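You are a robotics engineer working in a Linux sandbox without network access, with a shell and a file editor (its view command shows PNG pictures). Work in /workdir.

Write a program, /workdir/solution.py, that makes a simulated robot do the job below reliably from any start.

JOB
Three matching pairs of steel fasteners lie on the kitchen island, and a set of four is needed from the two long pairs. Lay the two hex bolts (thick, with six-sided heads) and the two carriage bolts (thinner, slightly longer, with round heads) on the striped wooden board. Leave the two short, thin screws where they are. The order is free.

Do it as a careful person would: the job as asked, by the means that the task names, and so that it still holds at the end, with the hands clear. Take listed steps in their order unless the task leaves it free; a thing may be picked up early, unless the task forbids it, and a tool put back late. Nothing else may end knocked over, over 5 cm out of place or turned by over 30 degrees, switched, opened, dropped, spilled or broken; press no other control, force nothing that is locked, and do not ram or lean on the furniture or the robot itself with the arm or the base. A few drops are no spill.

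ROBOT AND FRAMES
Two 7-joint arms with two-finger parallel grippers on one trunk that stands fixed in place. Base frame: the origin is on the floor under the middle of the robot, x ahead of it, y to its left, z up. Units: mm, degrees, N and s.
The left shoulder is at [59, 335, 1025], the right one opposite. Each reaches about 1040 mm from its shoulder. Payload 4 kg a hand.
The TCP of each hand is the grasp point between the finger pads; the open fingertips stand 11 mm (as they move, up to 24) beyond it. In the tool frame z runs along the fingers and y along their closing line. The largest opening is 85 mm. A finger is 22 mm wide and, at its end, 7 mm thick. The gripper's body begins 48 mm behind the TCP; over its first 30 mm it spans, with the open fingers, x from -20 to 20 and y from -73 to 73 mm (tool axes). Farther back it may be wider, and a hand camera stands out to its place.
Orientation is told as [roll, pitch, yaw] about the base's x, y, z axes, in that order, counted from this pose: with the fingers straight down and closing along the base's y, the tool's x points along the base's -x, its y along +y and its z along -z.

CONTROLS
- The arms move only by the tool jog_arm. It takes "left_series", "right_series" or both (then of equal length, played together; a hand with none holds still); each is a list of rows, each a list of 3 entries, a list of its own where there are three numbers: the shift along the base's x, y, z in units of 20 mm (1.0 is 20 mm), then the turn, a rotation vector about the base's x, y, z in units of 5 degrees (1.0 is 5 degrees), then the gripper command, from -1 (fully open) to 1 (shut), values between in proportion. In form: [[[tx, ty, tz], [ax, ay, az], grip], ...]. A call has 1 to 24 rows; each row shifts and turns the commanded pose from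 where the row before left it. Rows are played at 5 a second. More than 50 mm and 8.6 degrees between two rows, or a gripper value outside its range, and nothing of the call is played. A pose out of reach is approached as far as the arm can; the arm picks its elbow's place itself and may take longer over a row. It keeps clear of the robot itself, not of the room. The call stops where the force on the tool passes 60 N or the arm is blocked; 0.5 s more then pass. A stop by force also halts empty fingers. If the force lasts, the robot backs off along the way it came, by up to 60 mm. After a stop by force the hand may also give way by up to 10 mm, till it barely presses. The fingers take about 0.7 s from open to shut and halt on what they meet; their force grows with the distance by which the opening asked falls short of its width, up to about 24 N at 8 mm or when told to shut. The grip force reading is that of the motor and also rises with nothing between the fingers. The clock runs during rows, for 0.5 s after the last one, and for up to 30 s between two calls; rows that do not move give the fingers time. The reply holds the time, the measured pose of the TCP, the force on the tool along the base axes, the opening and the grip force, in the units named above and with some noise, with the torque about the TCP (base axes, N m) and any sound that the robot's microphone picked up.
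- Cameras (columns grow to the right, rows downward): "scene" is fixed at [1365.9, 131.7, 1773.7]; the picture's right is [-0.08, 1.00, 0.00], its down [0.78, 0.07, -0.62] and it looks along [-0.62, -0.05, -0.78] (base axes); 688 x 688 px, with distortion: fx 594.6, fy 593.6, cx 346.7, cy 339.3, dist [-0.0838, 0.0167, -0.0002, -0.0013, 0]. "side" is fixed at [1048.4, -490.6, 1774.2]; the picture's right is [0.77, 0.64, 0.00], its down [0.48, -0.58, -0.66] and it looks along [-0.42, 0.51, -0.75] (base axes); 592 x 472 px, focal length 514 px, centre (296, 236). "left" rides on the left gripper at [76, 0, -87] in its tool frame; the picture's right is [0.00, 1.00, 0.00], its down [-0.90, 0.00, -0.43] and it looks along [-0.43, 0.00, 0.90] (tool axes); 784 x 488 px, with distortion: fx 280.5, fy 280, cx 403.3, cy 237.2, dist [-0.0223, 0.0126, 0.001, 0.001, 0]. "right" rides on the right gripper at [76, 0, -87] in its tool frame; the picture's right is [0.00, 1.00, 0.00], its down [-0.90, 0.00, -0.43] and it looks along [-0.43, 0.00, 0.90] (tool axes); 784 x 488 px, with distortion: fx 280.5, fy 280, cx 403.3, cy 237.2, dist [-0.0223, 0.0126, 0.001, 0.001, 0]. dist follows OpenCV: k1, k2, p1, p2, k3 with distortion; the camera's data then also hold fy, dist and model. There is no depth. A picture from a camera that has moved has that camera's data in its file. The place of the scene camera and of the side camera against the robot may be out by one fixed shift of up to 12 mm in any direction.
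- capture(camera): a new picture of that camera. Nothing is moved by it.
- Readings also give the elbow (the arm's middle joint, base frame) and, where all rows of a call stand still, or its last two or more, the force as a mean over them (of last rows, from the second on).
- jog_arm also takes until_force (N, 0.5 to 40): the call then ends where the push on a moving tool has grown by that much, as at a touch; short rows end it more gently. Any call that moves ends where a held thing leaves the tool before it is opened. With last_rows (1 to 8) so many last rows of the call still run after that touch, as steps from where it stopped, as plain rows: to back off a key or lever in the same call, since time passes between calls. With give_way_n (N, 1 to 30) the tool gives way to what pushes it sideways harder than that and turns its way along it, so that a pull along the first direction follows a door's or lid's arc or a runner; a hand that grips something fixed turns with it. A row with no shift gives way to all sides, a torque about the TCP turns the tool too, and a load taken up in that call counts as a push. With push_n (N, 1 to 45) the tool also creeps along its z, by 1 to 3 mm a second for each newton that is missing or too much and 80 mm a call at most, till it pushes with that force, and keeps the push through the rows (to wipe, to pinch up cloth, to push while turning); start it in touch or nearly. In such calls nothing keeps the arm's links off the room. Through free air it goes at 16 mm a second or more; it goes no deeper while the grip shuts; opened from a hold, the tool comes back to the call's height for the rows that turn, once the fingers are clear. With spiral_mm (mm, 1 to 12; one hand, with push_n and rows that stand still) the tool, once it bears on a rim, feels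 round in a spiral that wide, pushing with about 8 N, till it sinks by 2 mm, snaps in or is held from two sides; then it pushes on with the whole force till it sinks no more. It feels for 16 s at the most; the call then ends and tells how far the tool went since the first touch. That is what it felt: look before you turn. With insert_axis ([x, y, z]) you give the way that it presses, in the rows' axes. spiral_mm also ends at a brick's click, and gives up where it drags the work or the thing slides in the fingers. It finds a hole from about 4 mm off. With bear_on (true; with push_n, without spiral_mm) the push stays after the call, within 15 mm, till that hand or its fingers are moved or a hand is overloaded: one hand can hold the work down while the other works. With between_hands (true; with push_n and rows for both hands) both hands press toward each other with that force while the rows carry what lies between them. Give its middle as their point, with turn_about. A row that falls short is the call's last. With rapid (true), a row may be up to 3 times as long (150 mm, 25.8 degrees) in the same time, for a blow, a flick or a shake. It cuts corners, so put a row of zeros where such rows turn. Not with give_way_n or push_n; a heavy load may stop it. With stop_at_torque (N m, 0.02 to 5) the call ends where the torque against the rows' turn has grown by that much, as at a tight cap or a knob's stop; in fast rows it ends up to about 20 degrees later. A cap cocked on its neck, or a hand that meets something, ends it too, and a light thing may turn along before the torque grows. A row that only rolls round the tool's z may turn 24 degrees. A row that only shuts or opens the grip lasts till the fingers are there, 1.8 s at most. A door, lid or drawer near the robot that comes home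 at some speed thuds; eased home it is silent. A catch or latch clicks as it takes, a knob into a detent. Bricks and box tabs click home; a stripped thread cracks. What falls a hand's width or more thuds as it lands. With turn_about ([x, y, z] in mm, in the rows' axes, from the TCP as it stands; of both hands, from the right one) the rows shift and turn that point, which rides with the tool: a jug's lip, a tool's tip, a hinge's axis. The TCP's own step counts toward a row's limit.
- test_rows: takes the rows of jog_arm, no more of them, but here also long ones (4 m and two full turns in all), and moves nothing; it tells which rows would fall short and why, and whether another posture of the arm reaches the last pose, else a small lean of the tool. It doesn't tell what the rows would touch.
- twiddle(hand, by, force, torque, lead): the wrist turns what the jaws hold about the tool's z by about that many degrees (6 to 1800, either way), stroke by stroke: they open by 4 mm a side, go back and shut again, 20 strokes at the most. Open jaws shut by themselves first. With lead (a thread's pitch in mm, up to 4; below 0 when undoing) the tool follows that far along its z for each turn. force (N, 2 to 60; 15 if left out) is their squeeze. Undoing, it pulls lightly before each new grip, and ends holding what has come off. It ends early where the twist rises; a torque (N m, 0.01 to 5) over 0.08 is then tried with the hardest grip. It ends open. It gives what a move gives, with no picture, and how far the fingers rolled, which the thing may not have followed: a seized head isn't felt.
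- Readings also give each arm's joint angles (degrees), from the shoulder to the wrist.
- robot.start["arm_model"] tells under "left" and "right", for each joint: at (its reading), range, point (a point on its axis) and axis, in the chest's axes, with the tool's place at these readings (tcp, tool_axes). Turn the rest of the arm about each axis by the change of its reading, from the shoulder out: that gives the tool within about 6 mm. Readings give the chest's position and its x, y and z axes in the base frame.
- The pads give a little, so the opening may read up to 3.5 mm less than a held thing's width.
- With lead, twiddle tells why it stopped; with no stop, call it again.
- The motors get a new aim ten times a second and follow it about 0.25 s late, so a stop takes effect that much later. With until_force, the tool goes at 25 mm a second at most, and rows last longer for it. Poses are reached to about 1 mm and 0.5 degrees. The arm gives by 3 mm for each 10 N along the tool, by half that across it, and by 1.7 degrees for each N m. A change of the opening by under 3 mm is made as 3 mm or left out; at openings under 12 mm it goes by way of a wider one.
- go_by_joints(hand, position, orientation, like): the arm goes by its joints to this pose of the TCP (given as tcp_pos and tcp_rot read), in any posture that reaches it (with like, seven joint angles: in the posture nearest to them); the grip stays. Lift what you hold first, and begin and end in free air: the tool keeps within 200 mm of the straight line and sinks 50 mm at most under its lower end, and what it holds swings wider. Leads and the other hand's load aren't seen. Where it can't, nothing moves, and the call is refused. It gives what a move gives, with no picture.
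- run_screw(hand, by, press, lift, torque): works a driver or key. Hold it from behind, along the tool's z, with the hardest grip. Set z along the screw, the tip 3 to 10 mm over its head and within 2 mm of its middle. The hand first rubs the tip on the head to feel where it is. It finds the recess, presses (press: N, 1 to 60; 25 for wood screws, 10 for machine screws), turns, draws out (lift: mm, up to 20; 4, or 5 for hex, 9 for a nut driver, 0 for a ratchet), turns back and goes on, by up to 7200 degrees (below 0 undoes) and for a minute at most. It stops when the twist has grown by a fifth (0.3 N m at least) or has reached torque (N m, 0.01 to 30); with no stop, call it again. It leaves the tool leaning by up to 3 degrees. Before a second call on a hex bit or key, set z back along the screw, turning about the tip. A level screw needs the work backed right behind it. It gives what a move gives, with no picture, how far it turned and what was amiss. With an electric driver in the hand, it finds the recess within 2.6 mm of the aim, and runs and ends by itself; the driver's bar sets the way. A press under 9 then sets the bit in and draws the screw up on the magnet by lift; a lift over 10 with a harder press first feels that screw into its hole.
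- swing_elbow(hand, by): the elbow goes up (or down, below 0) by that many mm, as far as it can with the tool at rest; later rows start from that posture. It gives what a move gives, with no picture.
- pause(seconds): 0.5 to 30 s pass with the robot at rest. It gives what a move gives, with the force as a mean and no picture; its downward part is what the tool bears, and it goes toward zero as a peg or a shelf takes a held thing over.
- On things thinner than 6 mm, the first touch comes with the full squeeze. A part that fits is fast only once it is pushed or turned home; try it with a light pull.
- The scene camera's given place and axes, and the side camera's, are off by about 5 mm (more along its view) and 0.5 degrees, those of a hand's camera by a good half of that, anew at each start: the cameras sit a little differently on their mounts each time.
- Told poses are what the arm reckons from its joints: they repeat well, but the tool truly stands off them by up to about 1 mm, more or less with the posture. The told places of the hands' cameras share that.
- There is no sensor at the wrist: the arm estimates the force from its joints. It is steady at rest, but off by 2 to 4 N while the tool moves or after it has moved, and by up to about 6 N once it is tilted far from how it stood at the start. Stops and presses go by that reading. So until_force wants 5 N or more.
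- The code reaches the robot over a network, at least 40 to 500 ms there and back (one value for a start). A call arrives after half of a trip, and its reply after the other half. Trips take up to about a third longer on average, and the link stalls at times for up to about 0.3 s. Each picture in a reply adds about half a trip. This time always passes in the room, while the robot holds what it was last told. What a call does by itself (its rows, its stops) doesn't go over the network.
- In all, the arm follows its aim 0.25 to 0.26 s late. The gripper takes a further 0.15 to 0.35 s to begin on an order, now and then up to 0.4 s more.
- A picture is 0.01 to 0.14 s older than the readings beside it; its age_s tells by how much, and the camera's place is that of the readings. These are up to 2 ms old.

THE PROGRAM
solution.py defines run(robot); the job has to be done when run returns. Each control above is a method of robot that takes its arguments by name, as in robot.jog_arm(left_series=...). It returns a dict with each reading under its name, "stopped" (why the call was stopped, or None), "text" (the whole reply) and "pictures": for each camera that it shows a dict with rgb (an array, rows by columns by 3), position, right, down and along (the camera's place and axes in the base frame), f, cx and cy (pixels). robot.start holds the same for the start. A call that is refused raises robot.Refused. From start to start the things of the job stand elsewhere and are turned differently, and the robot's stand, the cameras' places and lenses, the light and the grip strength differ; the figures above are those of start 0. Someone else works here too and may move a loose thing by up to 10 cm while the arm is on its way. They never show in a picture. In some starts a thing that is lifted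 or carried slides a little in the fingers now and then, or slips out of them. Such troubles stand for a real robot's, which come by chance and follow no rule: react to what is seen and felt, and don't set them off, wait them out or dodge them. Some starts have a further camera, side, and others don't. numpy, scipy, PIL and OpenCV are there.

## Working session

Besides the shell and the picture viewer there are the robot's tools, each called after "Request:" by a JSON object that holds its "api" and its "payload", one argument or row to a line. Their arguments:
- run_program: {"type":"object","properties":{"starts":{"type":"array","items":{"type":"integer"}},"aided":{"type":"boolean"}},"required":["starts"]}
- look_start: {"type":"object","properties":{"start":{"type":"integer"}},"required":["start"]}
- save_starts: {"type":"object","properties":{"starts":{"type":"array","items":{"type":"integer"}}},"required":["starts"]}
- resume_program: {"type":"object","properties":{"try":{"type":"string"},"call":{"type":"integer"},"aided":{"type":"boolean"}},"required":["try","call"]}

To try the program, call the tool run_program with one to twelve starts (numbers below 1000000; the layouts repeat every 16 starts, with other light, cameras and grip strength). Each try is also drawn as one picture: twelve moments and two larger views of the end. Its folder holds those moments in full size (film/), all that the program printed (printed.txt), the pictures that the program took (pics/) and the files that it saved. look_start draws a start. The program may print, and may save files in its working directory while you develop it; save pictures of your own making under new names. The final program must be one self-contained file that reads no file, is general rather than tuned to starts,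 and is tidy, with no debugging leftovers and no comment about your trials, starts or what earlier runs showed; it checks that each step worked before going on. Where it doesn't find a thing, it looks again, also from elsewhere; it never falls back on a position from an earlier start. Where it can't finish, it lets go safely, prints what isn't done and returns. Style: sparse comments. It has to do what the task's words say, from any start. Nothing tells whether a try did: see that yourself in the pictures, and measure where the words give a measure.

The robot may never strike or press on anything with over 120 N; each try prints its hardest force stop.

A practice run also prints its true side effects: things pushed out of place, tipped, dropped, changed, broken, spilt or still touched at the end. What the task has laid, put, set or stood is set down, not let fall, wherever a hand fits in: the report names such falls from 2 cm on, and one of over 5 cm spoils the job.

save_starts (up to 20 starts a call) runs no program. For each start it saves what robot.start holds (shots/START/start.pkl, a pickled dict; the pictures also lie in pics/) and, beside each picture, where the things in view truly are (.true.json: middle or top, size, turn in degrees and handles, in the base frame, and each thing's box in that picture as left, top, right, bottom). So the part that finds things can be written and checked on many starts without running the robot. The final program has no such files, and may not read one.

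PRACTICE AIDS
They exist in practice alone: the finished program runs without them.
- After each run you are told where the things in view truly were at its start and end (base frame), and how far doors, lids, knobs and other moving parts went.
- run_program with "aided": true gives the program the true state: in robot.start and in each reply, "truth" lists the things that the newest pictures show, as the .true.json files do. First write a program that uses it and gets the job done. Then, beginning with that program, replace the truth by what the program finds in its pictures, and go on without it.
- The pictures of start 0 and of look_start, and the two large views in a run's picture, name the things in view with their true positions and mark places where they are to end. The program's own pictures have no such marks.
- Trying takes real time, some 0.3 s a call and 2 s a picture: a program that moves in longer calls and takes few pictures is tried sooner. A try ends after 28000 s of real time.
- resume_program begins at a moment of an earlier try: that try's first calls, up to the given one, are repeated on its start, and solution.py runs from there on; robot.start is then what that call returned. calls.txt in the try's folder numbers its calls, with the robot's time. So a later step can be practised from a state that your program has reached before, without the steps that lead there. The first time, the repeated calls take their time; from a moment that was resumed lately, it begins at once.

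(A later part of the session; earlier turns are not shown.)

```bash
cd /workdir && cat build.sh && wc -l src/*.py && cat src/a_head.py src/b_view.py src/c_fast.py src/d_cal.py
```

```text
cd /workdir; cat src/[a-g]_*.py > lib.py
if [ "$1" = final ]; then cp lib.py solution.py; else cat lib.py src/z_debug.py > solution.py; fi
python3 -m py_compile solution.py
   78 src/a_head.py
  173 src/b_view.py
  135 src/c_fast.py
   30 src/d_cal.py
  165 src/e_arm.py
  129 src/f_plan.py
  350 src/g_job.py
   52 src/z_debug.py
 1112 total
"""Lay the four long bolts from the kitchen island on the striped board.

The fixed cameras find the board, the island's top and likely fasteners. A hand camera
measures each from close by; long ones are gripped, carried low and set down by touch.
Units are mm, degrees and N, in the base frame.
"""
from dataclasses import dataclass, replace
from functools import cache
from itertools import product

import cv2
import numpy as np
from scipy import ndimage
from scipy.spatial.transform import Rotation

TOP_Z = 900.0
TOP_SIZE = (1100.0, 480.0)
BOARD_SIZE = (380.0, 250.0)
BOARD_Z = TOP_Z + 24.0
STRIPE = BOARD_SIZE[1] / 11
BOLTS = 4
AXIS_HEIGHT = 6.5
FASTENER_HEIGHT = 19.0
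BOLT_LENGTHS = (51.0, 82.0)
BOLT_WIDTHS = (6.5, 22.0)

HANDS = ("left", "right")
OPEN = 85.0
UPPER_ARM, FOREARM, WRIST_TO_TCP = 420.8, 314.3, 309.5
WRIST_REACH = 722.0
TIP_GAP = 1.5
CARRY = 35.0
TOUCH_FORCE = 5.5


# ---------------------------------------------------------------- geometry

def wrap(angle, period=360.0):
    return (angle + period / 2) % period - period / 2


def unit(angle):
    return np.array([np.cos(np.radians(angle)), np.sin(np.radians(angle))])


def bearing(vector):
    return float(np.degrees(np.arctan2(vector[1], vector[0])))


@dataclass
class Rect:
    """A flat rectangle; its length lies along `angle`."""
    centre: np.ndarray
    angle: float
    length: float
    width: float
    score: float = 0.0
    whole: bool = True
    level: float = TOP_Z

    def local(self, points):
        offset = np.asarray(points)[..., :2] - self.centre
        return offset @ unit(self.angle), offset @ unit(self.angle + 90)

    def world(self, along, across):
        return (self.centre + np.multiply.outer(along, unit(self.angle))
                + np.multiply.outer(across, unit(self.angle + 90)))

    def distance(self, points):
        """Distance from the outline, negative inside."""
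        along, across = self.local(points)
        a, b = np.abs(along) - self.length / 2, np.abs(across) - self.width / 2
        return np.hypot(np.maximum(a, 0), np.maximum(b, 0)) + np.minimum(np.maximum(a, b), 0)

    def spine(self):
        return self.world(np.linspace(-0.5, 0.5, 7) * self.length, np.zeros(7))


# ---------------------------------------------------------------- pictures

def finger_reach(opening):
    """How far the fingertips stand beyond the TCP; they swing forward as they close."""
    return 11.0 + 53.0 * (np.sqrt(1 - ((opening / 2 - 5) / 57.15) ** 2) - 0.755)


def hand_boxes(opening):
    """The gripper as boxes of (x, y, z) ranges in the tool frame."""
    tip, half = finger_reach(opening), opening / 2
    boxes = [((-26, 26), (-42, 42), (-80, -48))]
    for side in (-1, 1):
        boxes += [((-11, 11), (side * half, side * (half + 8)), (tip - 38, tip)),
                  ((-14, 14), (side * (half + 2), side * (half + 22)), (tip - 50, tip - 30)),
                  ((-20, 20), (side * (half - 4), side * (half + 32)), (-75, tip - 44))]
    return boxes


class View:
    """A camera picture that can be resampled as seen from straight above."""

    def __init__(self, picture):
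        self.camera = picture
        self.position = np.array(picture["position"], float)
        self.axes = np.array([picture[key] for key in ("right", "down", "along")], float)
        self.rgb = np.asarray(picture["rgb"], np.float32)
        self.clear = np.zeros(self.rgb.shape[:2], np.uint8)
        self.clear[2:-2, 2:-2] = 1

    def project(self, points):
        camera = self.camera
        ray = (points - self.position) @ self.axes.T
        depth = np.maximum(ray[..., 2], 1e-3)
        x, y = np.clip(ray[..., 0] / depth, -3, 3), np.clip(ray[..., 1] / depth, -3, 3)
        k1, k2, p1, p2, k3 = camera.get("dist", (0, 0, 0, 0, 0))
        r2 = x * x + y * y
        bent = np.minimum(r2, (np.hypot(*self.clear.shape) * 0.6 / camera["f"]) ** 2)
        gain = 1 + bent * (k1 + bent * (k2 + bent * k3))
        u = x * gain + 2 * p1 * x * y + p2 * (r2 + 2 * x * x)
        v = y * gain + 2 * p2 * x * y + p1 * (r2 + 2 * y * y)
        return np.stack([camera["f"] * u + camera["cx"] - 0.5,
                         camera.get("fy", camera["f"]) * v + camera["cy"] - 0.5], -1)

    def hide_hand(self, tcp, axes, opening):
        hidden = np.zeros_like(self.clear)
        for box in hand_boxes(opening):
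            corners = self.project(tcp + np.array(list(product(*box))) @ axes.T)
            cv2.fillConvexPoly(hidden, cv2.convexHull(np.round(corners).astype(np.int32)), 1)
        self.clear[cv2.dilate(hidden, np.ones((21, 21), np.uint8)) > 0] = 0

    def hide_limbs(self, joints, radius=75.0):
        for start, end in zip(joints, joints[1:]):
            for point in np.linspace(start, end, 12):
                depth = (point - self.position) @ self.axes[2]
                if depth > 2 * radius:
                    centre = tuple(int(c) for c in self.project(point))
                    cv2.circle(self.clear, centre, int(self.camera["f"] * radius / depth), 0, -1)

    def sample(self, xy, z):
        """Colours at a grid of places on the level z, and which of them are in sight."""
        pixels = self.project(np.dstack([xy, np.full(xy.shape[:2], z)])).astype(np.float32)
        rgb = cv2.remap(self.rgb, pixels, None, cv2.INTER_LINEAR, borderMode=cv2.BORDER_REPLICATE)
        return rgb, cv2.remap(self.clear, pixels, None, cv2.INTER_NEAREST) > 0

    def share_seen(self, rect, z):
        places = rect.world(*np.meshgrid(np.linspace(-0.5, 0.5, 15) * rect.length, np.linspace(-0.5, 0.5, 9) * rect.width))
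        return float(self.sample(places, z)[1].mean())

    def along_rays(self, xy, z, to_z):
        """Where the lines of sight through places on the level z meet the level to_z."""
        return self.position[:2] + (xy - self.position[:2]) * (self.position[2] - to_z) / (self.position[2] - z)

    def pixel_size(self, xy, z):
        """The length on the level z that one pixel covers."""
        points = np.array([[0, 0, 0], [1, 0, 0], [0, 1, 0]]) + np.append(xy, z)
        pixels = self.project(points)
        return 1 / np.sqrt(max(abs(np.linalg.det(pixels[1:] - pixels[0])), 1e-6))


def grid(centre, angle, half_length, half_width, step):
    """Places of a turned raster whose rows run along `angle`."""
    columns, rows = round(half_length / step), round(half_width / step)
    along, across = np.meshgrid(np.arange(-columns, columns + 1), np.arange(-rows, rows + 1))
    return Rect(np.asarray(centre[:2], float), angle, 0, 0).world(along * step, across * step)


def log_light(rgb):
    return np.log(rgb + 20.0)


def shifted(image, rows, columns=0):
    return cv2.warpAffine(image, np.float32([[1, 0, columns], [0, 1, rows]]), image.shape[::-1])


def line_sum(image, length):
    return cv2.boxFilter(image, -1, (int(length) | 1, 1), normalize=False, borderType=cv2.BORDER_CONSTANT)


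def best_rect(score_map, centre, radius, angles, size, step):
    """The best-scoring pose within `radius` of `centre`; score_map rates a turned raster."""
    best = None
    for angle in angles:
        xy = grid(centre, angle, radius + size[0] / 2 + 30, radius + size[1] / 2 + 30, step)
        score = score_map(xy, step)
        away = np.linalg.norm(xy - centre, axis=-1)
        score = np.where(away <= radius, score - 0.006 * away / radius, -np.inf)
        peak = np.unravel_index(np.argmax(score), score.shape)
        if best is None or score[peak] > best.score:
            best = Rect(xy[peak], float(angle), *size, float(score[peak]))
    return best


def find_board(view, centre, radius, angles=range(0, 180, 3)):
    """Match the two pale and the four red stripes; the score is near 1 for a full view."""
    def score_map(xy, step):
        rgb, seen = view.sample(xy, BOARD_Z)
        light = cv2.blur(log_light(rgb), (3, 3))
        seen = seen.astype(np.float32)
        pitch = STRIPE / step
        green, redness = light[..., 1], light[..., 0] - light[..., 1]
        pale = green - np.maximum(shifted(green, pitch), shifted(green, -pitch))
        pale = (np.clip(pale / 0.3, 0, 1.5) - 0.5) * seen * shifted(seen, pitch) * shifted(seen, -pitch)
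        red = [(np.clip((redness - shifted(redness, side * pitch)) / 0.04, 0, 2) - 1)
               * seen * shifted(seen, side * pitch) for side in (-1, 1)]
        votes = shifted(pale, 3 * pitch) + shifted(pale, -3 * pitch)
        for side, layer in zip((-1, 1), red):
            votes += 0.25 * (shifted(layer, -side * 5 * pitch) + shifted(layer, -side * pitch))
        return line_sum(votes, BOARD_SIZE[0] / step) * step / BOARD_SIZE[0] / 3

    rough = best_rect(score_map, np.asarray(centre, float), radius, angles, BOARD_SIZE, 6.0)
    return best_rect(score_map, rough.centre, 14, rough.angle + np.arange(-3, 3.1, 0.5), BOARD_SIZE, 2.0)


def find_top(views, board, near=None):
    """The island's top: the rectangle round the board with steps at its edges and a plain inside."""
    length, width = TOP_SIZE
    half, fine = 1300.0, 4.0
    xy = grid(board.centre, 0, half, half, fine)
    layers = []
    for view in views:
        rgb, seen = view.sample(xy, TOP_Z)
        light = log_light(rgb)
        seen = cv2.erode((seen & (board.distance(xy) > 30)).astype(np.float32), np.ones((5, 5), np.uint8))
        light = np.dstack([light[..., 1], 3 * (light[..., 0] - light[..., 1]), 2 * (light[..., 1] - light[..., 2])])
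        detail = np.abs(cv2.GaussianBlur(light[..., 0], (0, 0), 0.7) - cv2.GaussianBlur(light[..., 0], (0, 0), 2))
        plain = (1 - 2 * cv2.dilate(np.clip(detail / 0.02 - 0.5, 0, 1), np.ones((5, 5), np.uint8))) * seen
        layers.append((np.dstack([cv2.GaussianBlur(light, (0, 0), 1), seen]), plain))

    def edge_votes(layer, step):
        gap = round(8 / step)
        ahead, behind = np.roll(layer, gap, 0), np.roll(layer, -gap, 0)
        jump = cv2.blur((ahead - behind)[..., :3], (round(70 / step) | 1, 1))
        return (np.clip(np.linalg.norm(jump, axis=-1) / 0.25, 0, 1) - 0.2) * layer[..., 3]

    def score_map(places, step):
        pixels = ((places - xy[0, 0]) / fine).astype(np.float32)
        total = 0
        for layer, plain in layers:
            layer, plain = (cv2.remap(image, pixels, None, cv2.INTER_LINEAR) for image in (layer, plain))
            long_edge = line_sum(edge_votes(layer, step), length / step)
            short_edge = line_sum(edge_votes(layer.transpose(1, 0, 2).copy(), step), width / step).T
            inside = (round((length - 40) / step) | 1, round((width - 40) / step) | 1)
            total = total + 0.7 * cv2.blur(plain, inside, borderType=cv2.BORDER_CONSTANT)
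            for side in (-0.5, 0.5):
                edges = shifted(long_edge, side * width / step) + shifted(short_edge, 0, side * length / step)
                total = total + edges * step / (2 * (length + width))
        along, aside = Rect(board.centre, bearing(places[0, 1] - places[0, 0]), 0, 0).local(places)
        return np.where((np.abs(along) < length / 2) & (np.abs(aside) < width / 2), total, -9.0)

    near = near or best_rect(score_map, board.centre, 480, range(0, 180, 2), TOP_SIZE, 8.0)
    return best_rect(score_map, near.centre, 35, near.angle + np.arange(-2, 2.1, 0.5), TOP_SIZE, fine)


def soft(image, sigma):
    return cv2.GaussianBlur(image, (0, 0), sigma)


def run_length(gains, patience):
    """How far the sum of `gains` keeps growing; a dip deeper than `patience` ends it."""
    total = np.cumsum(gains)
    given_up = np.maximum.accumulate(total) - total > patience
    return int(np.argmax(total[:np.argmax(given_up)] if given_up.any() else total))


def measure_bar(relief, centre, angle, blur):
    """Axis, ends and contrast of the bar at `centre`, and whether both its ends are in sight.

    relief(xy) gives the brightness at a raster of places and which of them are in sight.
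    Its second derivatives show the steel's edges and gleams but hardly the soft shadow.
    """
    step = max(0.5, blur / 1.5)
    offsets = np.arange(-round(20 / step), round(20 / step) + 1) * step
    window, band, flanks = np.exp(-(offsets / 11) ** 6), np.abs(offsets) <= 8, np.abs(offsets) >= 14

    def derivatives(centre, angle, half_length, *orders):
        light, seen = relief(grid(centre, angle, half_length, 20, step))
        seen = cv2.erode(seen.astype(np.uint8), np.ones((round(5 * blur / step) | 1,) * 2, np.uint8))
        light = soft(light, blur / step)
        return [seen > 0] + [cv2.Sobel(light, -1, *order, scale=(2 / step) ** sum(order) / 16) * seen
                             for order in orders]

    half = 15.0
    for turns in (np.arange(-15, 16, 3), np.arange(-4, 5, 1), np.arange(-2, 2.1, 0.5)):
        curves = [derivatives(centre, angle + turn, half, (0, 2))[1] for turn in turns]
        best = np.argmax([np.sum((curve.mean(1) * window) ** 2) for curve in curves])
        angle += turns[best]
        profile = np.sqrt(np.mean(cv2.blur(curves[best], (9, 1)) ** 2, axis=1)) * window
        peak = int(np.argmax(profile))
        profile = ndimage.grey_closing(profile, round(3 / step))
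        gains = np.minimum(profile / (0.15 * profile[peak] + 1e-6), 2) - 1
        sides = offsets[[peak - run_length(gains[peak::-1], 2 / step), peak + run_length(gains[peak:], 2 / step)]]
        centre = centre + sides.mean() * unit(angle + 90)

        seen, across, along, *curves = derivatives(centre, angle, 85, (0, 1), (1, 0), (0, 2), (2, 0))
        middle = seen.shape[1] // 2
        shank = slice(middle - round(half / step), middle + round(half / step))
        slope, detail = across ** 2 + 0.3 * along ** 2, curves[0] ** 2 + curves[1] ** 2
        edges, fine = np.sqrt(slope[band].mean(0)), np.sqrt(detail[band].mean(0))
        level = np.median(edges[shank]) + 1e-6
        faint = np.sqrt(np.median(fine[shank]) * np.median(np.sqrt(detail[flanks, shank].mean(0)))) + 1e-6
        ends = []
        for way in (-1, 1):
            end = run_length(np.minimum(edges[middle::way] / level, 1) - 0.42, 0.8 / step)
            # A dark head has too little contrast for that test.
            end += run_length(np.minimum(fine[middle::way][end:end + round(4 / step)] / faint, 2) - 1, 0.5 / step)
            ends.append(middle + way * end)
        length = (ends[1] - ends[0]) * step - 4 * blur
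        centre = centre + (np.mean(ends) - middle) * step * unit(angle)
        half = float(np.clip(length / 2 - 8, 10, 26))
    whole = bool(seen[np.abs(offsets) <= 2, max(ends[0] - 2, 0):ends[1] + 3].all())
    contrast = level / (np.median(np.sqrt(slope[flanks, shank])) + 0.002)
    return Rect(centre, wrap(angle, 180), length, sides[1] - sides[0] - 3 * blur, float(contrast), whole)


def find_bars(relief, area, blur):
    """Bar-shaped things in the rectangle `area`, the clearest first."""
    step = max(1.0, blur)
    xy = grid(area.centre, area.angle, area.length / 2, area.width / 2, step)
    light, seen = relief(xy)
    seen = cv2.erode(seen.astype(np.float32), np.ones((7, 7), np.uint8))
    light = soft(light, 1.0)
    xx, yy, xy_curve = (cv2.Sobel(light, -1, *order, scale=0.25) * seen for order in ((2, 0), (0, 2), (1, 1)))
    size = round(28 / step) | 1
    angles = np.arange(0, 180, 12)
    responses = []
    for angle in angles:
        c, s = unit(angle)
        line = np.zeros((size, size), np.float32)
        line[size // 2] = 1 / size
        line = cv2.warpAffine(line, cv2.getRotationMatrix2D((size // 2, size // 2), -float(angle), 1), (size, size))
        curve = (s * s * xx + c * c * yy - 2 * s * c * xy_curve).astype(np.float32)
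        response = soft(np.abs(cv2.filter2D(curve, -1, line)), 3 / step)
        beyond = [shifted(response, side * s * 58 / step, side * c * 58 / step) for side in (-1, 1)]
        responses.append(response - np.minimum(*beyond))
    response, direction = np.max(responses, 0), np.argmax(responses, 0)
    peaks = (response == ndimage.maximum_filter(response, round(15 / step))) & (response > 0.003)
    bars = []
    for row, column in sorted(zip(*np.nonzero(peaks)), key=lambda peak: -response[peak])[:60]:
        if any(bar.distance(xy[row, column]) < 5 for bar in bars):
            continue
        bar = measure_bar(relief, xy[row, column], area.angle + angles[direction[row, column]], blur)
        if all(other.distance(bar.centre) > 2 for other in bars):
            bars.append(bar)
    return sorted((bar for bar in bars if 24 < bar.length < 92 and bar.width > 5 and bar.score > 2.5),
                  key=lambda bar: -bar.score)


def picture_blur(view, place):
    return float(np.clip(0.6 * view.pixel_size(place, TOP_Z), 0.6, 1.5))


def bars_on_top(view, area, board, top=None):
    z = TOP_Z + AXIS_HEIGHT

    def relief(xy):
        rgb, seen = view.sample(xy, z)
        for height in np.linspace(TOP_Z, BOARD_Z, 3):
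            seen &= board.distance(view.along_rays(xy, z, height)) > 1
        if top is not None:
            seen &= top.distance(xy) < 5
        return log_light(rgb.mean(-1)), seen

    return find_bars(relief, area, picture_blur(view, area.centre))


def bars_on_board(view, board):
    """Bars on the board, found after its stripes are taken out of the picture."""
    step, stride, span = 0.5, 10, 17
    rgb, in_sight = view.sample(grid(board.centre, board.angle, board.length / 2, board.width / 2, step), BOARD_Z)
    light = log_light(rgb.mean(-1))
    coarse = np.where(in_sight, cv2.blur(light, (5, 1)), np.inf)[:, ::stride]
    coarse[:, [0, -1]] = np.inf
    coarse = np.pad(coarse, ((0, 0), (span, span)), constant_values=np.inf)
    windows = np.sort(np.lib.stride_tricks.sliding_window_view(coarse, 2 * span + 1, axis=1))
    counts = np.isfinite(windows).sum(-1, keepdims=True)
    stripes = np.nan_to_num(np.take_along_axis(windows, counts // 2, -1)[..., 0], posinf=0)
    flat = (light - cv2.resize(stripes, light.shape[::-1])).astype(np.float32)

    def relief(xy):
        xy = view.along_rays(xy, BOARD_Z + AXIS_HEIGHT, BOARD_Z)
        along, across = board.local(xy)
        pixels = (np.dstack([along + board.length / 2, across + board.width / 2]) / step).astype(np.float32)
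        seen = view.sample(xy, BOARD_Z)[1] & (board.distance(xy) < -2)
        return cv2.remap(flat, pixels, None, cv2.INTER_LINEAR), seen

    return [replace(bar, level=BOARD_Z) for bar in find_bars(relief, board, picture_blur(view, board.centre))]


def mount_error(view, tcp, axes, opening):
    """How far a hand camera sits off its told place (tool axes), from the edges of the finger pads."""
    tip, half = finger_reach(opening) - 1, opening / 2
    points, darker = [], []
    for side in (-1, 1):
        face, inner, outer = side * half, side * (half + 1.9), side * (half + 7.2)
        for start, end, inward in (((-10, face, tip - 6), (-10, face, tip - 30), (1, 0, 0)),
                                   ((6, face, tip), (-7, face, tip), (0, 0, -1)),
                                   ((11, inner, tip - 6), (11, inner, tip - 32), (-1, 0, 0)),
                                   ((11, outer, tip - 12), (11, outer, tip - 32), (0, side, 0)),
                                   ((11, inner + side, tip - 36), (11, outer - side, tip - 36), (0, 0, -1))):
            line = tcp + np.linspace(start, end, 8) @ axes.T
            pixels = view.project(line)
            normal = unit(bearing(pixels[-1] - pixels[0]) + 90)
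            normal *= np.sign(normal @ (view.project(line[0] + axes @ inward) - pixels[0]))
            points.append(line)
            darker.append(np.tile(normal, (len(line), 1)))
    points, darker = np.vstack(points), np.vstack(darker)
    light = log_light(view.rgb.mean(-1))
    best = np.zeros(3)
    for reach, step, sigma in ((7.0, 0.7, 1.5), (1.2, 0.2, 1.0)):
        steps = np.arange(-reach, reach + 0.01, step)
        shifts = best + np.array(list(product(steps, repeat=3)))
        pixels = view.project(points - (shifts @ axes.T)[:, None]).astype(np.float32)
        slopes = np.dstack(np.gradient(soft(light, sigma))[::-1])
        fall = -(cv2.remap(slopes, pixels, None, cv2.INTER_LINEAR) * darker).sum(-1)
        best = shifts[np.argmax((fall / (np.abs(fall) + 0.08)).mean(1))]
    return best
```

```bash
cd /workdir && cat src/e_arm.py src/f_plan.py src/z_debug.py
```

```text
# ---------------------------------------------------------------- arms

@dataclass
class Pose:
    """A TCP pose with a level closing line; the fingers lean by `tilt` toward `heading`, the camera's side."""
    point: np.ndarray
    heading: float
    tilt: float

    @property
    def axes(self):
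        (c, s), (cos, sin) = unit(self.heading), unit(self.tilt)
        return np.array([[c * cos, s, c * sin], [s * cos, -c, s * sin], [sin, 0, -cos]])

    @property
    def wrist(self):
        return self.point - WRIST_TO_TCP * self.axes[:, 2]

    def raised(self, by):
        return Pose(self.point + (0, 0, by), self.heading, self.tilt)


class Arm:
    def __init__(self, robot, hand):
        self.robot, self.hand = robot, hand
        self.reply = robot.start
        self.opening = OPEN
        self.mount_errors = []
        chest = np.array(robot.start["chest axes"], float).T
        shoulder = robot.start["arm_model"][hand]["point"][1]
        self.shoulder = np.array(robot.start["chest position"]) + chest @ shoulder
        self.home = Pose(np.array([380.0, np.sign(self.shoulder[1]) * 400.0, 1170.0]), 0.0, 0.0)
        self.aim_point, self.aim_axes = self.point, self.axes

    @property
    def point(self):
        return np.array(self.reply[self.hand + "_tcp_pos"], float)

    @property
    def axes(self):
        turn = Rotation.from_euler("xyz", self.reply[self.hand + "_tcp_rot"], degrees=True)
        return turn.as_matrix() @ np.diag([-1.0, 1.0, -1.0])

    @property
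    def width(self):
        return float(self.reply[self.hand + "_gripper_width"])

    @property
    def pose(self):
        axes = self.aim_axes
        return Pose(self.aim_point, bearing([-axes[1, 1], axes[0, 1]]), bearing([-axes[2, 2], axes[2, 0]]))

    def limbs(self):
        wrist = self.point - WRIST_TO_TCP * self.axes[:, 2]
        return [self.shoulder, np.array(self.reply[self.hand + "_elbow"]), wrist, self.point - 30 * self.axes[:, 2]]

    def outward(self, point):
        return bearing(point[:2] - self.shoulder[:2])

    def twist(self, pose):
        """The heading counted from the arm's own direction; the last joint follows it."""
        return wrap(pose.heading - self.outward(pose.point))

    def can_take(self, pose):
        """Whether the arm reaches the pose with its elbow up and its wrist neither straight nor folded."""
        offset = pose.wrist - self.shoulder
        stretch = np.linalg.norm(offset)
        if not 280 < stretch <= WRIST_REACH or abs(self.twist(pose)) > 125:
            return False
        dip = np.degrees(np.arccos((FOREARM ** 2 + stretch ** 2 - UPPER_ARM ** 2) / (2 * FOREARM * stretch)))
        level, rise = unit(np.degrees(np.arcsin(offset[2] / stretch)) - dip)
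        forearm = np.append(level * unit(bearing(offset)), rise)
        fingers = pose.axes[:, 2]
        return fingers[2] < rise and 14 < np.degrees(np.arccos(np.clip(forearm @ fingers, -1, 1))) < 108

    def within_reach(self, pose):
        """The pose, drawn level toward the shoulder as far as the arm's length demands."""
        wrist = pose.wrist - self.shoulder
        excess = np.hypot(*wrist[:2]) - np.sqrt(max((WRIST_REACH + 4) ** 2 - wrist[2] ** 2, 0))
        return Pose(pose.point - max(excess, 0) * np.append(unit(bearing(wrist)), 0), pose.heading, pose.tilt)

    def play(self, rows, **options):
        """Run rows of (shift, turn); gives the reason if they were stopped."""
        grip = float(np.clip(1 - 2 * self.opening / OPEN, -1, 1))
        series = [[(np.array(shift) / 20).tolist(), (np.array(turn) / 5).tolist(), grip] for shift, turn in rows]
        for first in range(0, len(series), 24):
            self.reply = self.robot.jog_arm(**{self.hand + "_series": series[first:first + 24]}, **options)
            if self.reply["stopped"]:
                self.aim_point, self.aim_axes = self.point, self.axes
                return self.reply["stopped"]
        return None

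    def rest(self, rows=1):
        return self.play([((0, 0, 0), (0, 0, 0))] * rows)

    def follow(self, poses, **options):
        rows = []
        for pose in poses:
            turn = Rotation.from_matrix(pose.axes @ self.aim_axes.T).as_rotvec(degrees=True)
            rows.append((pose.point - self.aim_point, turn))
            self.aim_point, self.aim_axes = pose.point, pose.axes
        stopped = self.play(rows, **options)
        if not stopped and np.linalg.norm(self.point - self.aim_point) > 2:
            stopped = self.rest(2)
            self.aim_point, self.aim_axes = self.point, self.axes
        return stopped

    def path(self, goal, stride=40.0, height=None):
        """Poses along a line, eased at both ends; height(pose) may lift the ones between."""
        start = self.pose
        turn = (self.twist(goal) - self.twist(start)
                + wrap(self.outward(goal.point) - self.outward(start.point)))

        def between(part):
            pose = self.within_reach(Pose(start.point + part * (goal.point - start.point),
                                          start.heading + part * turn, start.tilt + part * (goal.tilt - start.tilt)))
            if height is not None and part < 1:
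                pose = self.within_reach(pose.raised(max(height(pose) - pose.point[2], 0)))
            return pose

        count = 2 + int(max(np.linalg.norm(goal.point - start.point) / stride,
                            np.hypot(turn, goal.tilt - start.tilt) / 7.5))
        while True:
            pace = np.minimum(np.minimum(np.arange(count) + 0.6, np.arange(count)[::-1] + 0.4), 2)
            poses = [between(part) for part in np.cumsum(pace) / pace.sum()]
            points = np.array([start.point] + [pose.point for pose in poses])
            if (np.linalg.norm(np.diff(points, axis=0), axis=1).max() <= min(1.2 * stride, 48)
                    and np.hypot(turn, goal.tilt - start.tilt) * pace.max() / pace.sum() <= 7.8):
                return poses
            count += 1

    def move(self, goal, stride=40.0, height=None, **options):
        return self.follow(self.path(goal, stride, height), **options)

    def rise_to(self, z):
        if self.aim_point[2] < z - 1:
            self.move(self.pose.raised(z - self.aim_point[2]), 25)

    def feel_down(self, z, force=TOUCH_FORCE):
        """Creep down to the height z; gives the reason if something ended that sooner."""
        drop = self.aim_point[2] - z
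        steps = np.linspace(0, drop, 2 + int(abs(drop) / 1.5))[1:]
        return self.follow([self.pose.raised(-step) for step in steps], until_force=force)

    def set_opening(self, opening):
        self.opening = opening
        return self.rest()

    def unfold(self):
        """Take the working posture, elbow up and camera outward, by the joints."""
        self.reply = self.robot.go_by_joints(hand=self.hand, position=self.home.point.tolist(),
                                             orientation=[0, 0, 180], like=[0, 5, 0, 80, 0, 90, 0])
        self.aim_point, self.aim_axes = self.point, self.axes

    def view(self):
        """A picture of the hand's camera, corrected for its mount, without the fingers."""
        view = View(self.robot.capture(camera=self.hand)["pictures"][self.hand])
        if self.width > OPEN - 2:
            self.mount_errors.append(mount_error(view, self.point, self.axes, self.width))
        if self.mount_errors:
            view.position += self.axes @ np.median(self.mount_errors, axis=0)
        view.hide_hand(self.point, self.axes, self.width)
        return view


# ---------------------------------------------------------------- planning

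def pad_point(tilt, opening):
    """Where a bolt's axis meets the leaning pads when their lowest corner just clears the surface (tool axes)."""
    cos, sin = unit(tilt)
    above = AXIS_HEIGHT - TIP_GAP
    ahead = (min((above - 0.5) * cos / max(sin, 1e-3), 22 / cos - above * sin / cos) - above * sin / cos) / 2
    return np.array([-11 + ahead * cos + above * sin, 0, finger_reach(opening) + ahead * sin - above * cos])


def pose_holding(held, place, level, heading, tilt):
    """The pose that puts the tool point `held` where a bolt's middle is when it lies at `place`."""
    pose = Pose(np.append(place, level + AXIS_HEIGHT), heading, tilt)
    pose.point -= pose.axes @ held
    return pose


@cache
def hand_points(*openings):
    return np.array([point for opening in openings for x, y, z in hand_boxes(opening)
                     for point in product(np.linspace(*x, 4), np.linspace(*y, 2), np.linspace(*z, 6))])


def clearance(pose, points, bars, board=None):
    """The least level distance from low points of the hand to the fasteners and the board."""
    points = pose.point + points @ pose.axes.T
    obstacles = [(replace(bar, width=15.0), bar.level + FASTENER_HEIGHT) for bar in bars
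                 if np.linalg.norm(bar.centre - pose.point[:2]) < 170]
    if board is not None:
        obstacles.append((board, BOARD_Z))
    return min([rect.distance(points[points[:, 2] < height + 3]).min(initial=99) for rect, height in obstacles] + [99])


@dataclass
class Grip:
    """A way to take a bolt: across its shank, or by its two ends where the arm must lean the other way."""
    arm: Arm
    endwise: bool
    turn: float
    tilt: float
    slide: float
    opening: float
    width: float

    @property
    def held(self):
        """The bolt's middle in the tool frame."""
        cos, sin = unit(self.tilt)
        return pad_point(self.tilt, self.width) - self.slide * np.array([cos, 0, sin])

    @property
    def release(self):
        return OPEN if self.endwise else 30.0

    def pose(self, bolt):
        return pose_holding(self.held, bolt.centre, bolt.level, bolt.angle + self.turn, self.tilt)

    def holds(self):
        low, high = (52, 72) if self.endwise else (6.8, 13.5)
        return low < self.arm.width < high


def plan_laying(grip, board, top, laid):
    """The cost and pose of the best place for the gripped bolt: central, borne by the island, clear of others."""
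    arm, held = grip.arm, grip.held
    points = hand_points(grip.release, grip.width)
    places = grid(board.centre, board.angle, board.length / 2 - 55, board.width / 2 - 55, 14).reshape(-1, 2)
    costs = (0.06 * np.linalg.norm(places - board.centre, axis=1) + 0.6 * np.maximum(board.distance(places) + 80, 0)
             + 0.5 * np.maximum(top.distance(places) + 50, 0))
    best = (np.inf, None)
    for place, place_cost in sorted(zip(places, costs), key=lambda pair: pair[1]):
        for tilt, twist in product(range(15, 61, 5) if grip.endwise else [grip.tilt], (0, -25, 25, -55, 55)):
            cost = place_cost + 0.08 * abs(twist) + 0.2 * abs(tilt - grip.tilt) + 0.25 * grip.endwise * tilt
            if cost >= best[0]:
                continue
            pose = pose_holding(held, place, BOARD_Z, arm.outward(place) + twist, tilt)
            if not (arm.can_take(pose) and arm.can_take(pose.raised(26))):
                continue
            spine = Rect(place, pose.heading + 90 * grip.endwise, 67, 0).spine()
            room = min([clearance(pose, points, laid)] + [bar.distance(spine).min() - 12 for bar in laid])
            cost += max(26 - room, 0)
            if room > 7 and cost < best[0]:
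                best = (cost, pose)
    return best


def grip_options(arm, bolt):
    """Grips with their costs; slim openings, a skew and a shift from the middle are for tight places."""
    for tilt, flip in product(range(0, 61, 5), (0, 180)):
        lean = 0.4 * tilt + 1.2 * max(tilt - 35, 0)
        for skew, slide, opening in product((0, -8, 8, -16, 16, -24, 24), (0, -7, 7, -13, 13), (38, 28, 21)):
            if opening > 18 + 0.45 * abs(skew):
                cost = lean + 1.3 * abs(skew) + 0.8 * abs(slide) + 0.7 * (38 - opening)
                yield cost, Grip(arm, False, flip + skew, tilt, slide, opening, 9.0)
        for skew, slide in product((0, -5, 5), (0, -7, 7) if tilt <= 10 else (0,)):
            cost = lean + 22 + 2 * abs(skew) + 2 * abs(slide) + 60 * (not bolt.whole)
            yield cost, Grip(arm, True, flip + 90 + skew, tilt, slide, OPEN, float(np.clip(round(bolt.length), 59, 67)))


def plan_grip(arms, bolt, others, board, top, laid, failed):
    """The cheapest grip that is in reach, clear of other things and lets the bolt be laid on the board.

    The first of `arms` is preferred; grips like the `failed` ones cost more.
    """
    options = [(cost + 15 * rank, grip) for rank, arm in enumerate(arms) for cost, grip in grip_options(arm, bolt)]
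    layings = {}
    best = (np.inf, None)
    for cost, grip in sorted(options, key=lambda option: option[0]):
        if cost >= best[0]:
            break
        arm, pose = grip.arm, grip.pose(bolt)
        if not (arm.can_take(pose) and arm.can_take(pose.raised(CARRY))):
            continue
        key = (arm.hand, grip.endwise, grip.tilt)
        if key not in layings:
            layings[key] = plan_laying(grip, board, top, laid)[0]
        cost += layings[key] + 0.06 * abs(arm.twist(pose)) + 0.05 * abs(wrap(pose.heading - arm.pose.heading))
        cost += sum(8 + 8 * (abs(old.tilt - grip.tilt) < 8) + 8 * (old.slide == grip.slide)
                    for old in failed if old.endwise == grip.endwise)
        if cost >= best[0]:
            continue
        points = hand_points(grip.opening, (grip.opening + grip.width) / 2, grip.width)
        room = clearance(pose, points, others, board if bolt.level < BOARD_Z else None)
        cost += 4 * max(9 - room, 0) + 20 * max(3 - room, 0)
        if room > 0.5 and cost < best[0]:
            best = (cost, grip)
    return best[1]




# ---- development trace
import pickle, sys, time
_LOG = open('trace.txt', 'w'); _REC = []; _run = run; _S = {}
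def _f(x):
    if isinstance(x, Rect): return f"<{x.centre[0]:.0f},{x.centre[1]:.0f} a{x.angle:.0f} L{x.length:.0f} W{x.width:.0f} s{x.score:.2g}{'' if x.whole else ' cut'}{' B' if x.level>910 else ''}>"
    if isinstance(x, Grip): return f"G({x.arm.hand[0]} {'END' if x.endwise else 'across'} turn{x.turn} t{x.tilt} sl{x.slide} o{x.opening})"
    if isinstance(x, Arm): return x.hand[0]
    if isinstance(x, Pose): return f"P({np.round(x.point,1)} h{x.heading:.0f} t{x.tilt:.0f})"
    if isinstance(x, (list, tuple)): return '[' + ' '.join(_f(y) for y in x) + ']'
    if isinstance(x, np.ndarray): return str(np.round(x))
    if isinstance(x, (View, dict)): return 'v'
    if isinstance(x, float): return f'{x:.1f}'
    return str(x)
def _say(*a): print(f"{_S.get('clock',0):6.1f}", *a, file=_LOG, flush=True)
def _trace(cls, name, extra=None):
    f = getattr(cls, name)
    def g(self, *a, **k):
        r = f(self, *a, **k); _say(name, _f(a), '->', _f(r), extra(self) if extra else ''); return r
    setattr(cls, name, g)
for n in ('plan', 'approach', 'pick', 'carry', 'lay', 'locate_board', 'check_board', 'sweep'): _trace(Job, n)
_trace(Job, 'look', lambda j: 'board ' + _f(j.near_board))
_trace(Job, 'survey', lambda j: _f(j.top) + ' leads ' + ' '.join(_f(l) + f'{j.promise(l):.2f}' for l in j.leads))
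_trace(Arm, 'feel_down', lambda a: f"z {a.point[2]:.1f} F {a.reply[a.hand+'_contact_force']}")
_trace(Arm, 'set_opening', lambda a: f"w {a.width} z {a.point[2]:.1f} F {a.reply[a.hand+'_contact_force']}")
_play = Arm.play
def _p(self, rows, **k):
    r = _play(self, rows, **k); _S['clock'] = self.reply['clock']
    if r and 'as much as was asked' not in r: _say('STOP', r, self.point, self.width)
    snd = [l for l in self.reply['text'].split('\n') if 'sound' in l or 'heard' in l]
    if snd: _say('SOUND', snd)
    if not r and np.linalg.norm(self.point - self.aim_point) > 2: _say('LAG', np.round(self.point - self.aim_point, 1), self.reply[self.hand + '_joint angles'])
    return r and r[:60]
Arm.play = _p
_view = Arm.view
def _v(self):
    v = _view(self); j = _S['job']
    _REC.append(dict(pic={k: x for k, x in v.camera.items() if k != 'rgb'}, position=v.position, tcp=self.point, axes=self.axes, width=self.width, hand=self.hand, board=j.board, top=j.top, clock=_S.get('clock', 0), png=cv2.imencode('.png', np.asarray(v.camera['rgb']))[1]))
    _say('view', len(_REC) - 1, self.hand[0], np.round(self.point), self.reply[self.hand + '_joint angles'])
    return v
Arm.view = _v
_init = Job.__init__
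def _i(self, r): _init(self, r); _S['job'] = self
Job.__init__ = _i
def run(robot):
    try: _run(robot)
    finally:
        j = _S['job']; _say('end', _f(j.bars))
        for d in _REC:
            for k in ('board', 'top'): d[k] = d[k] and vars(d[k])
        pickle.dump(_REC, open('views.pkl', 'wb'))
```

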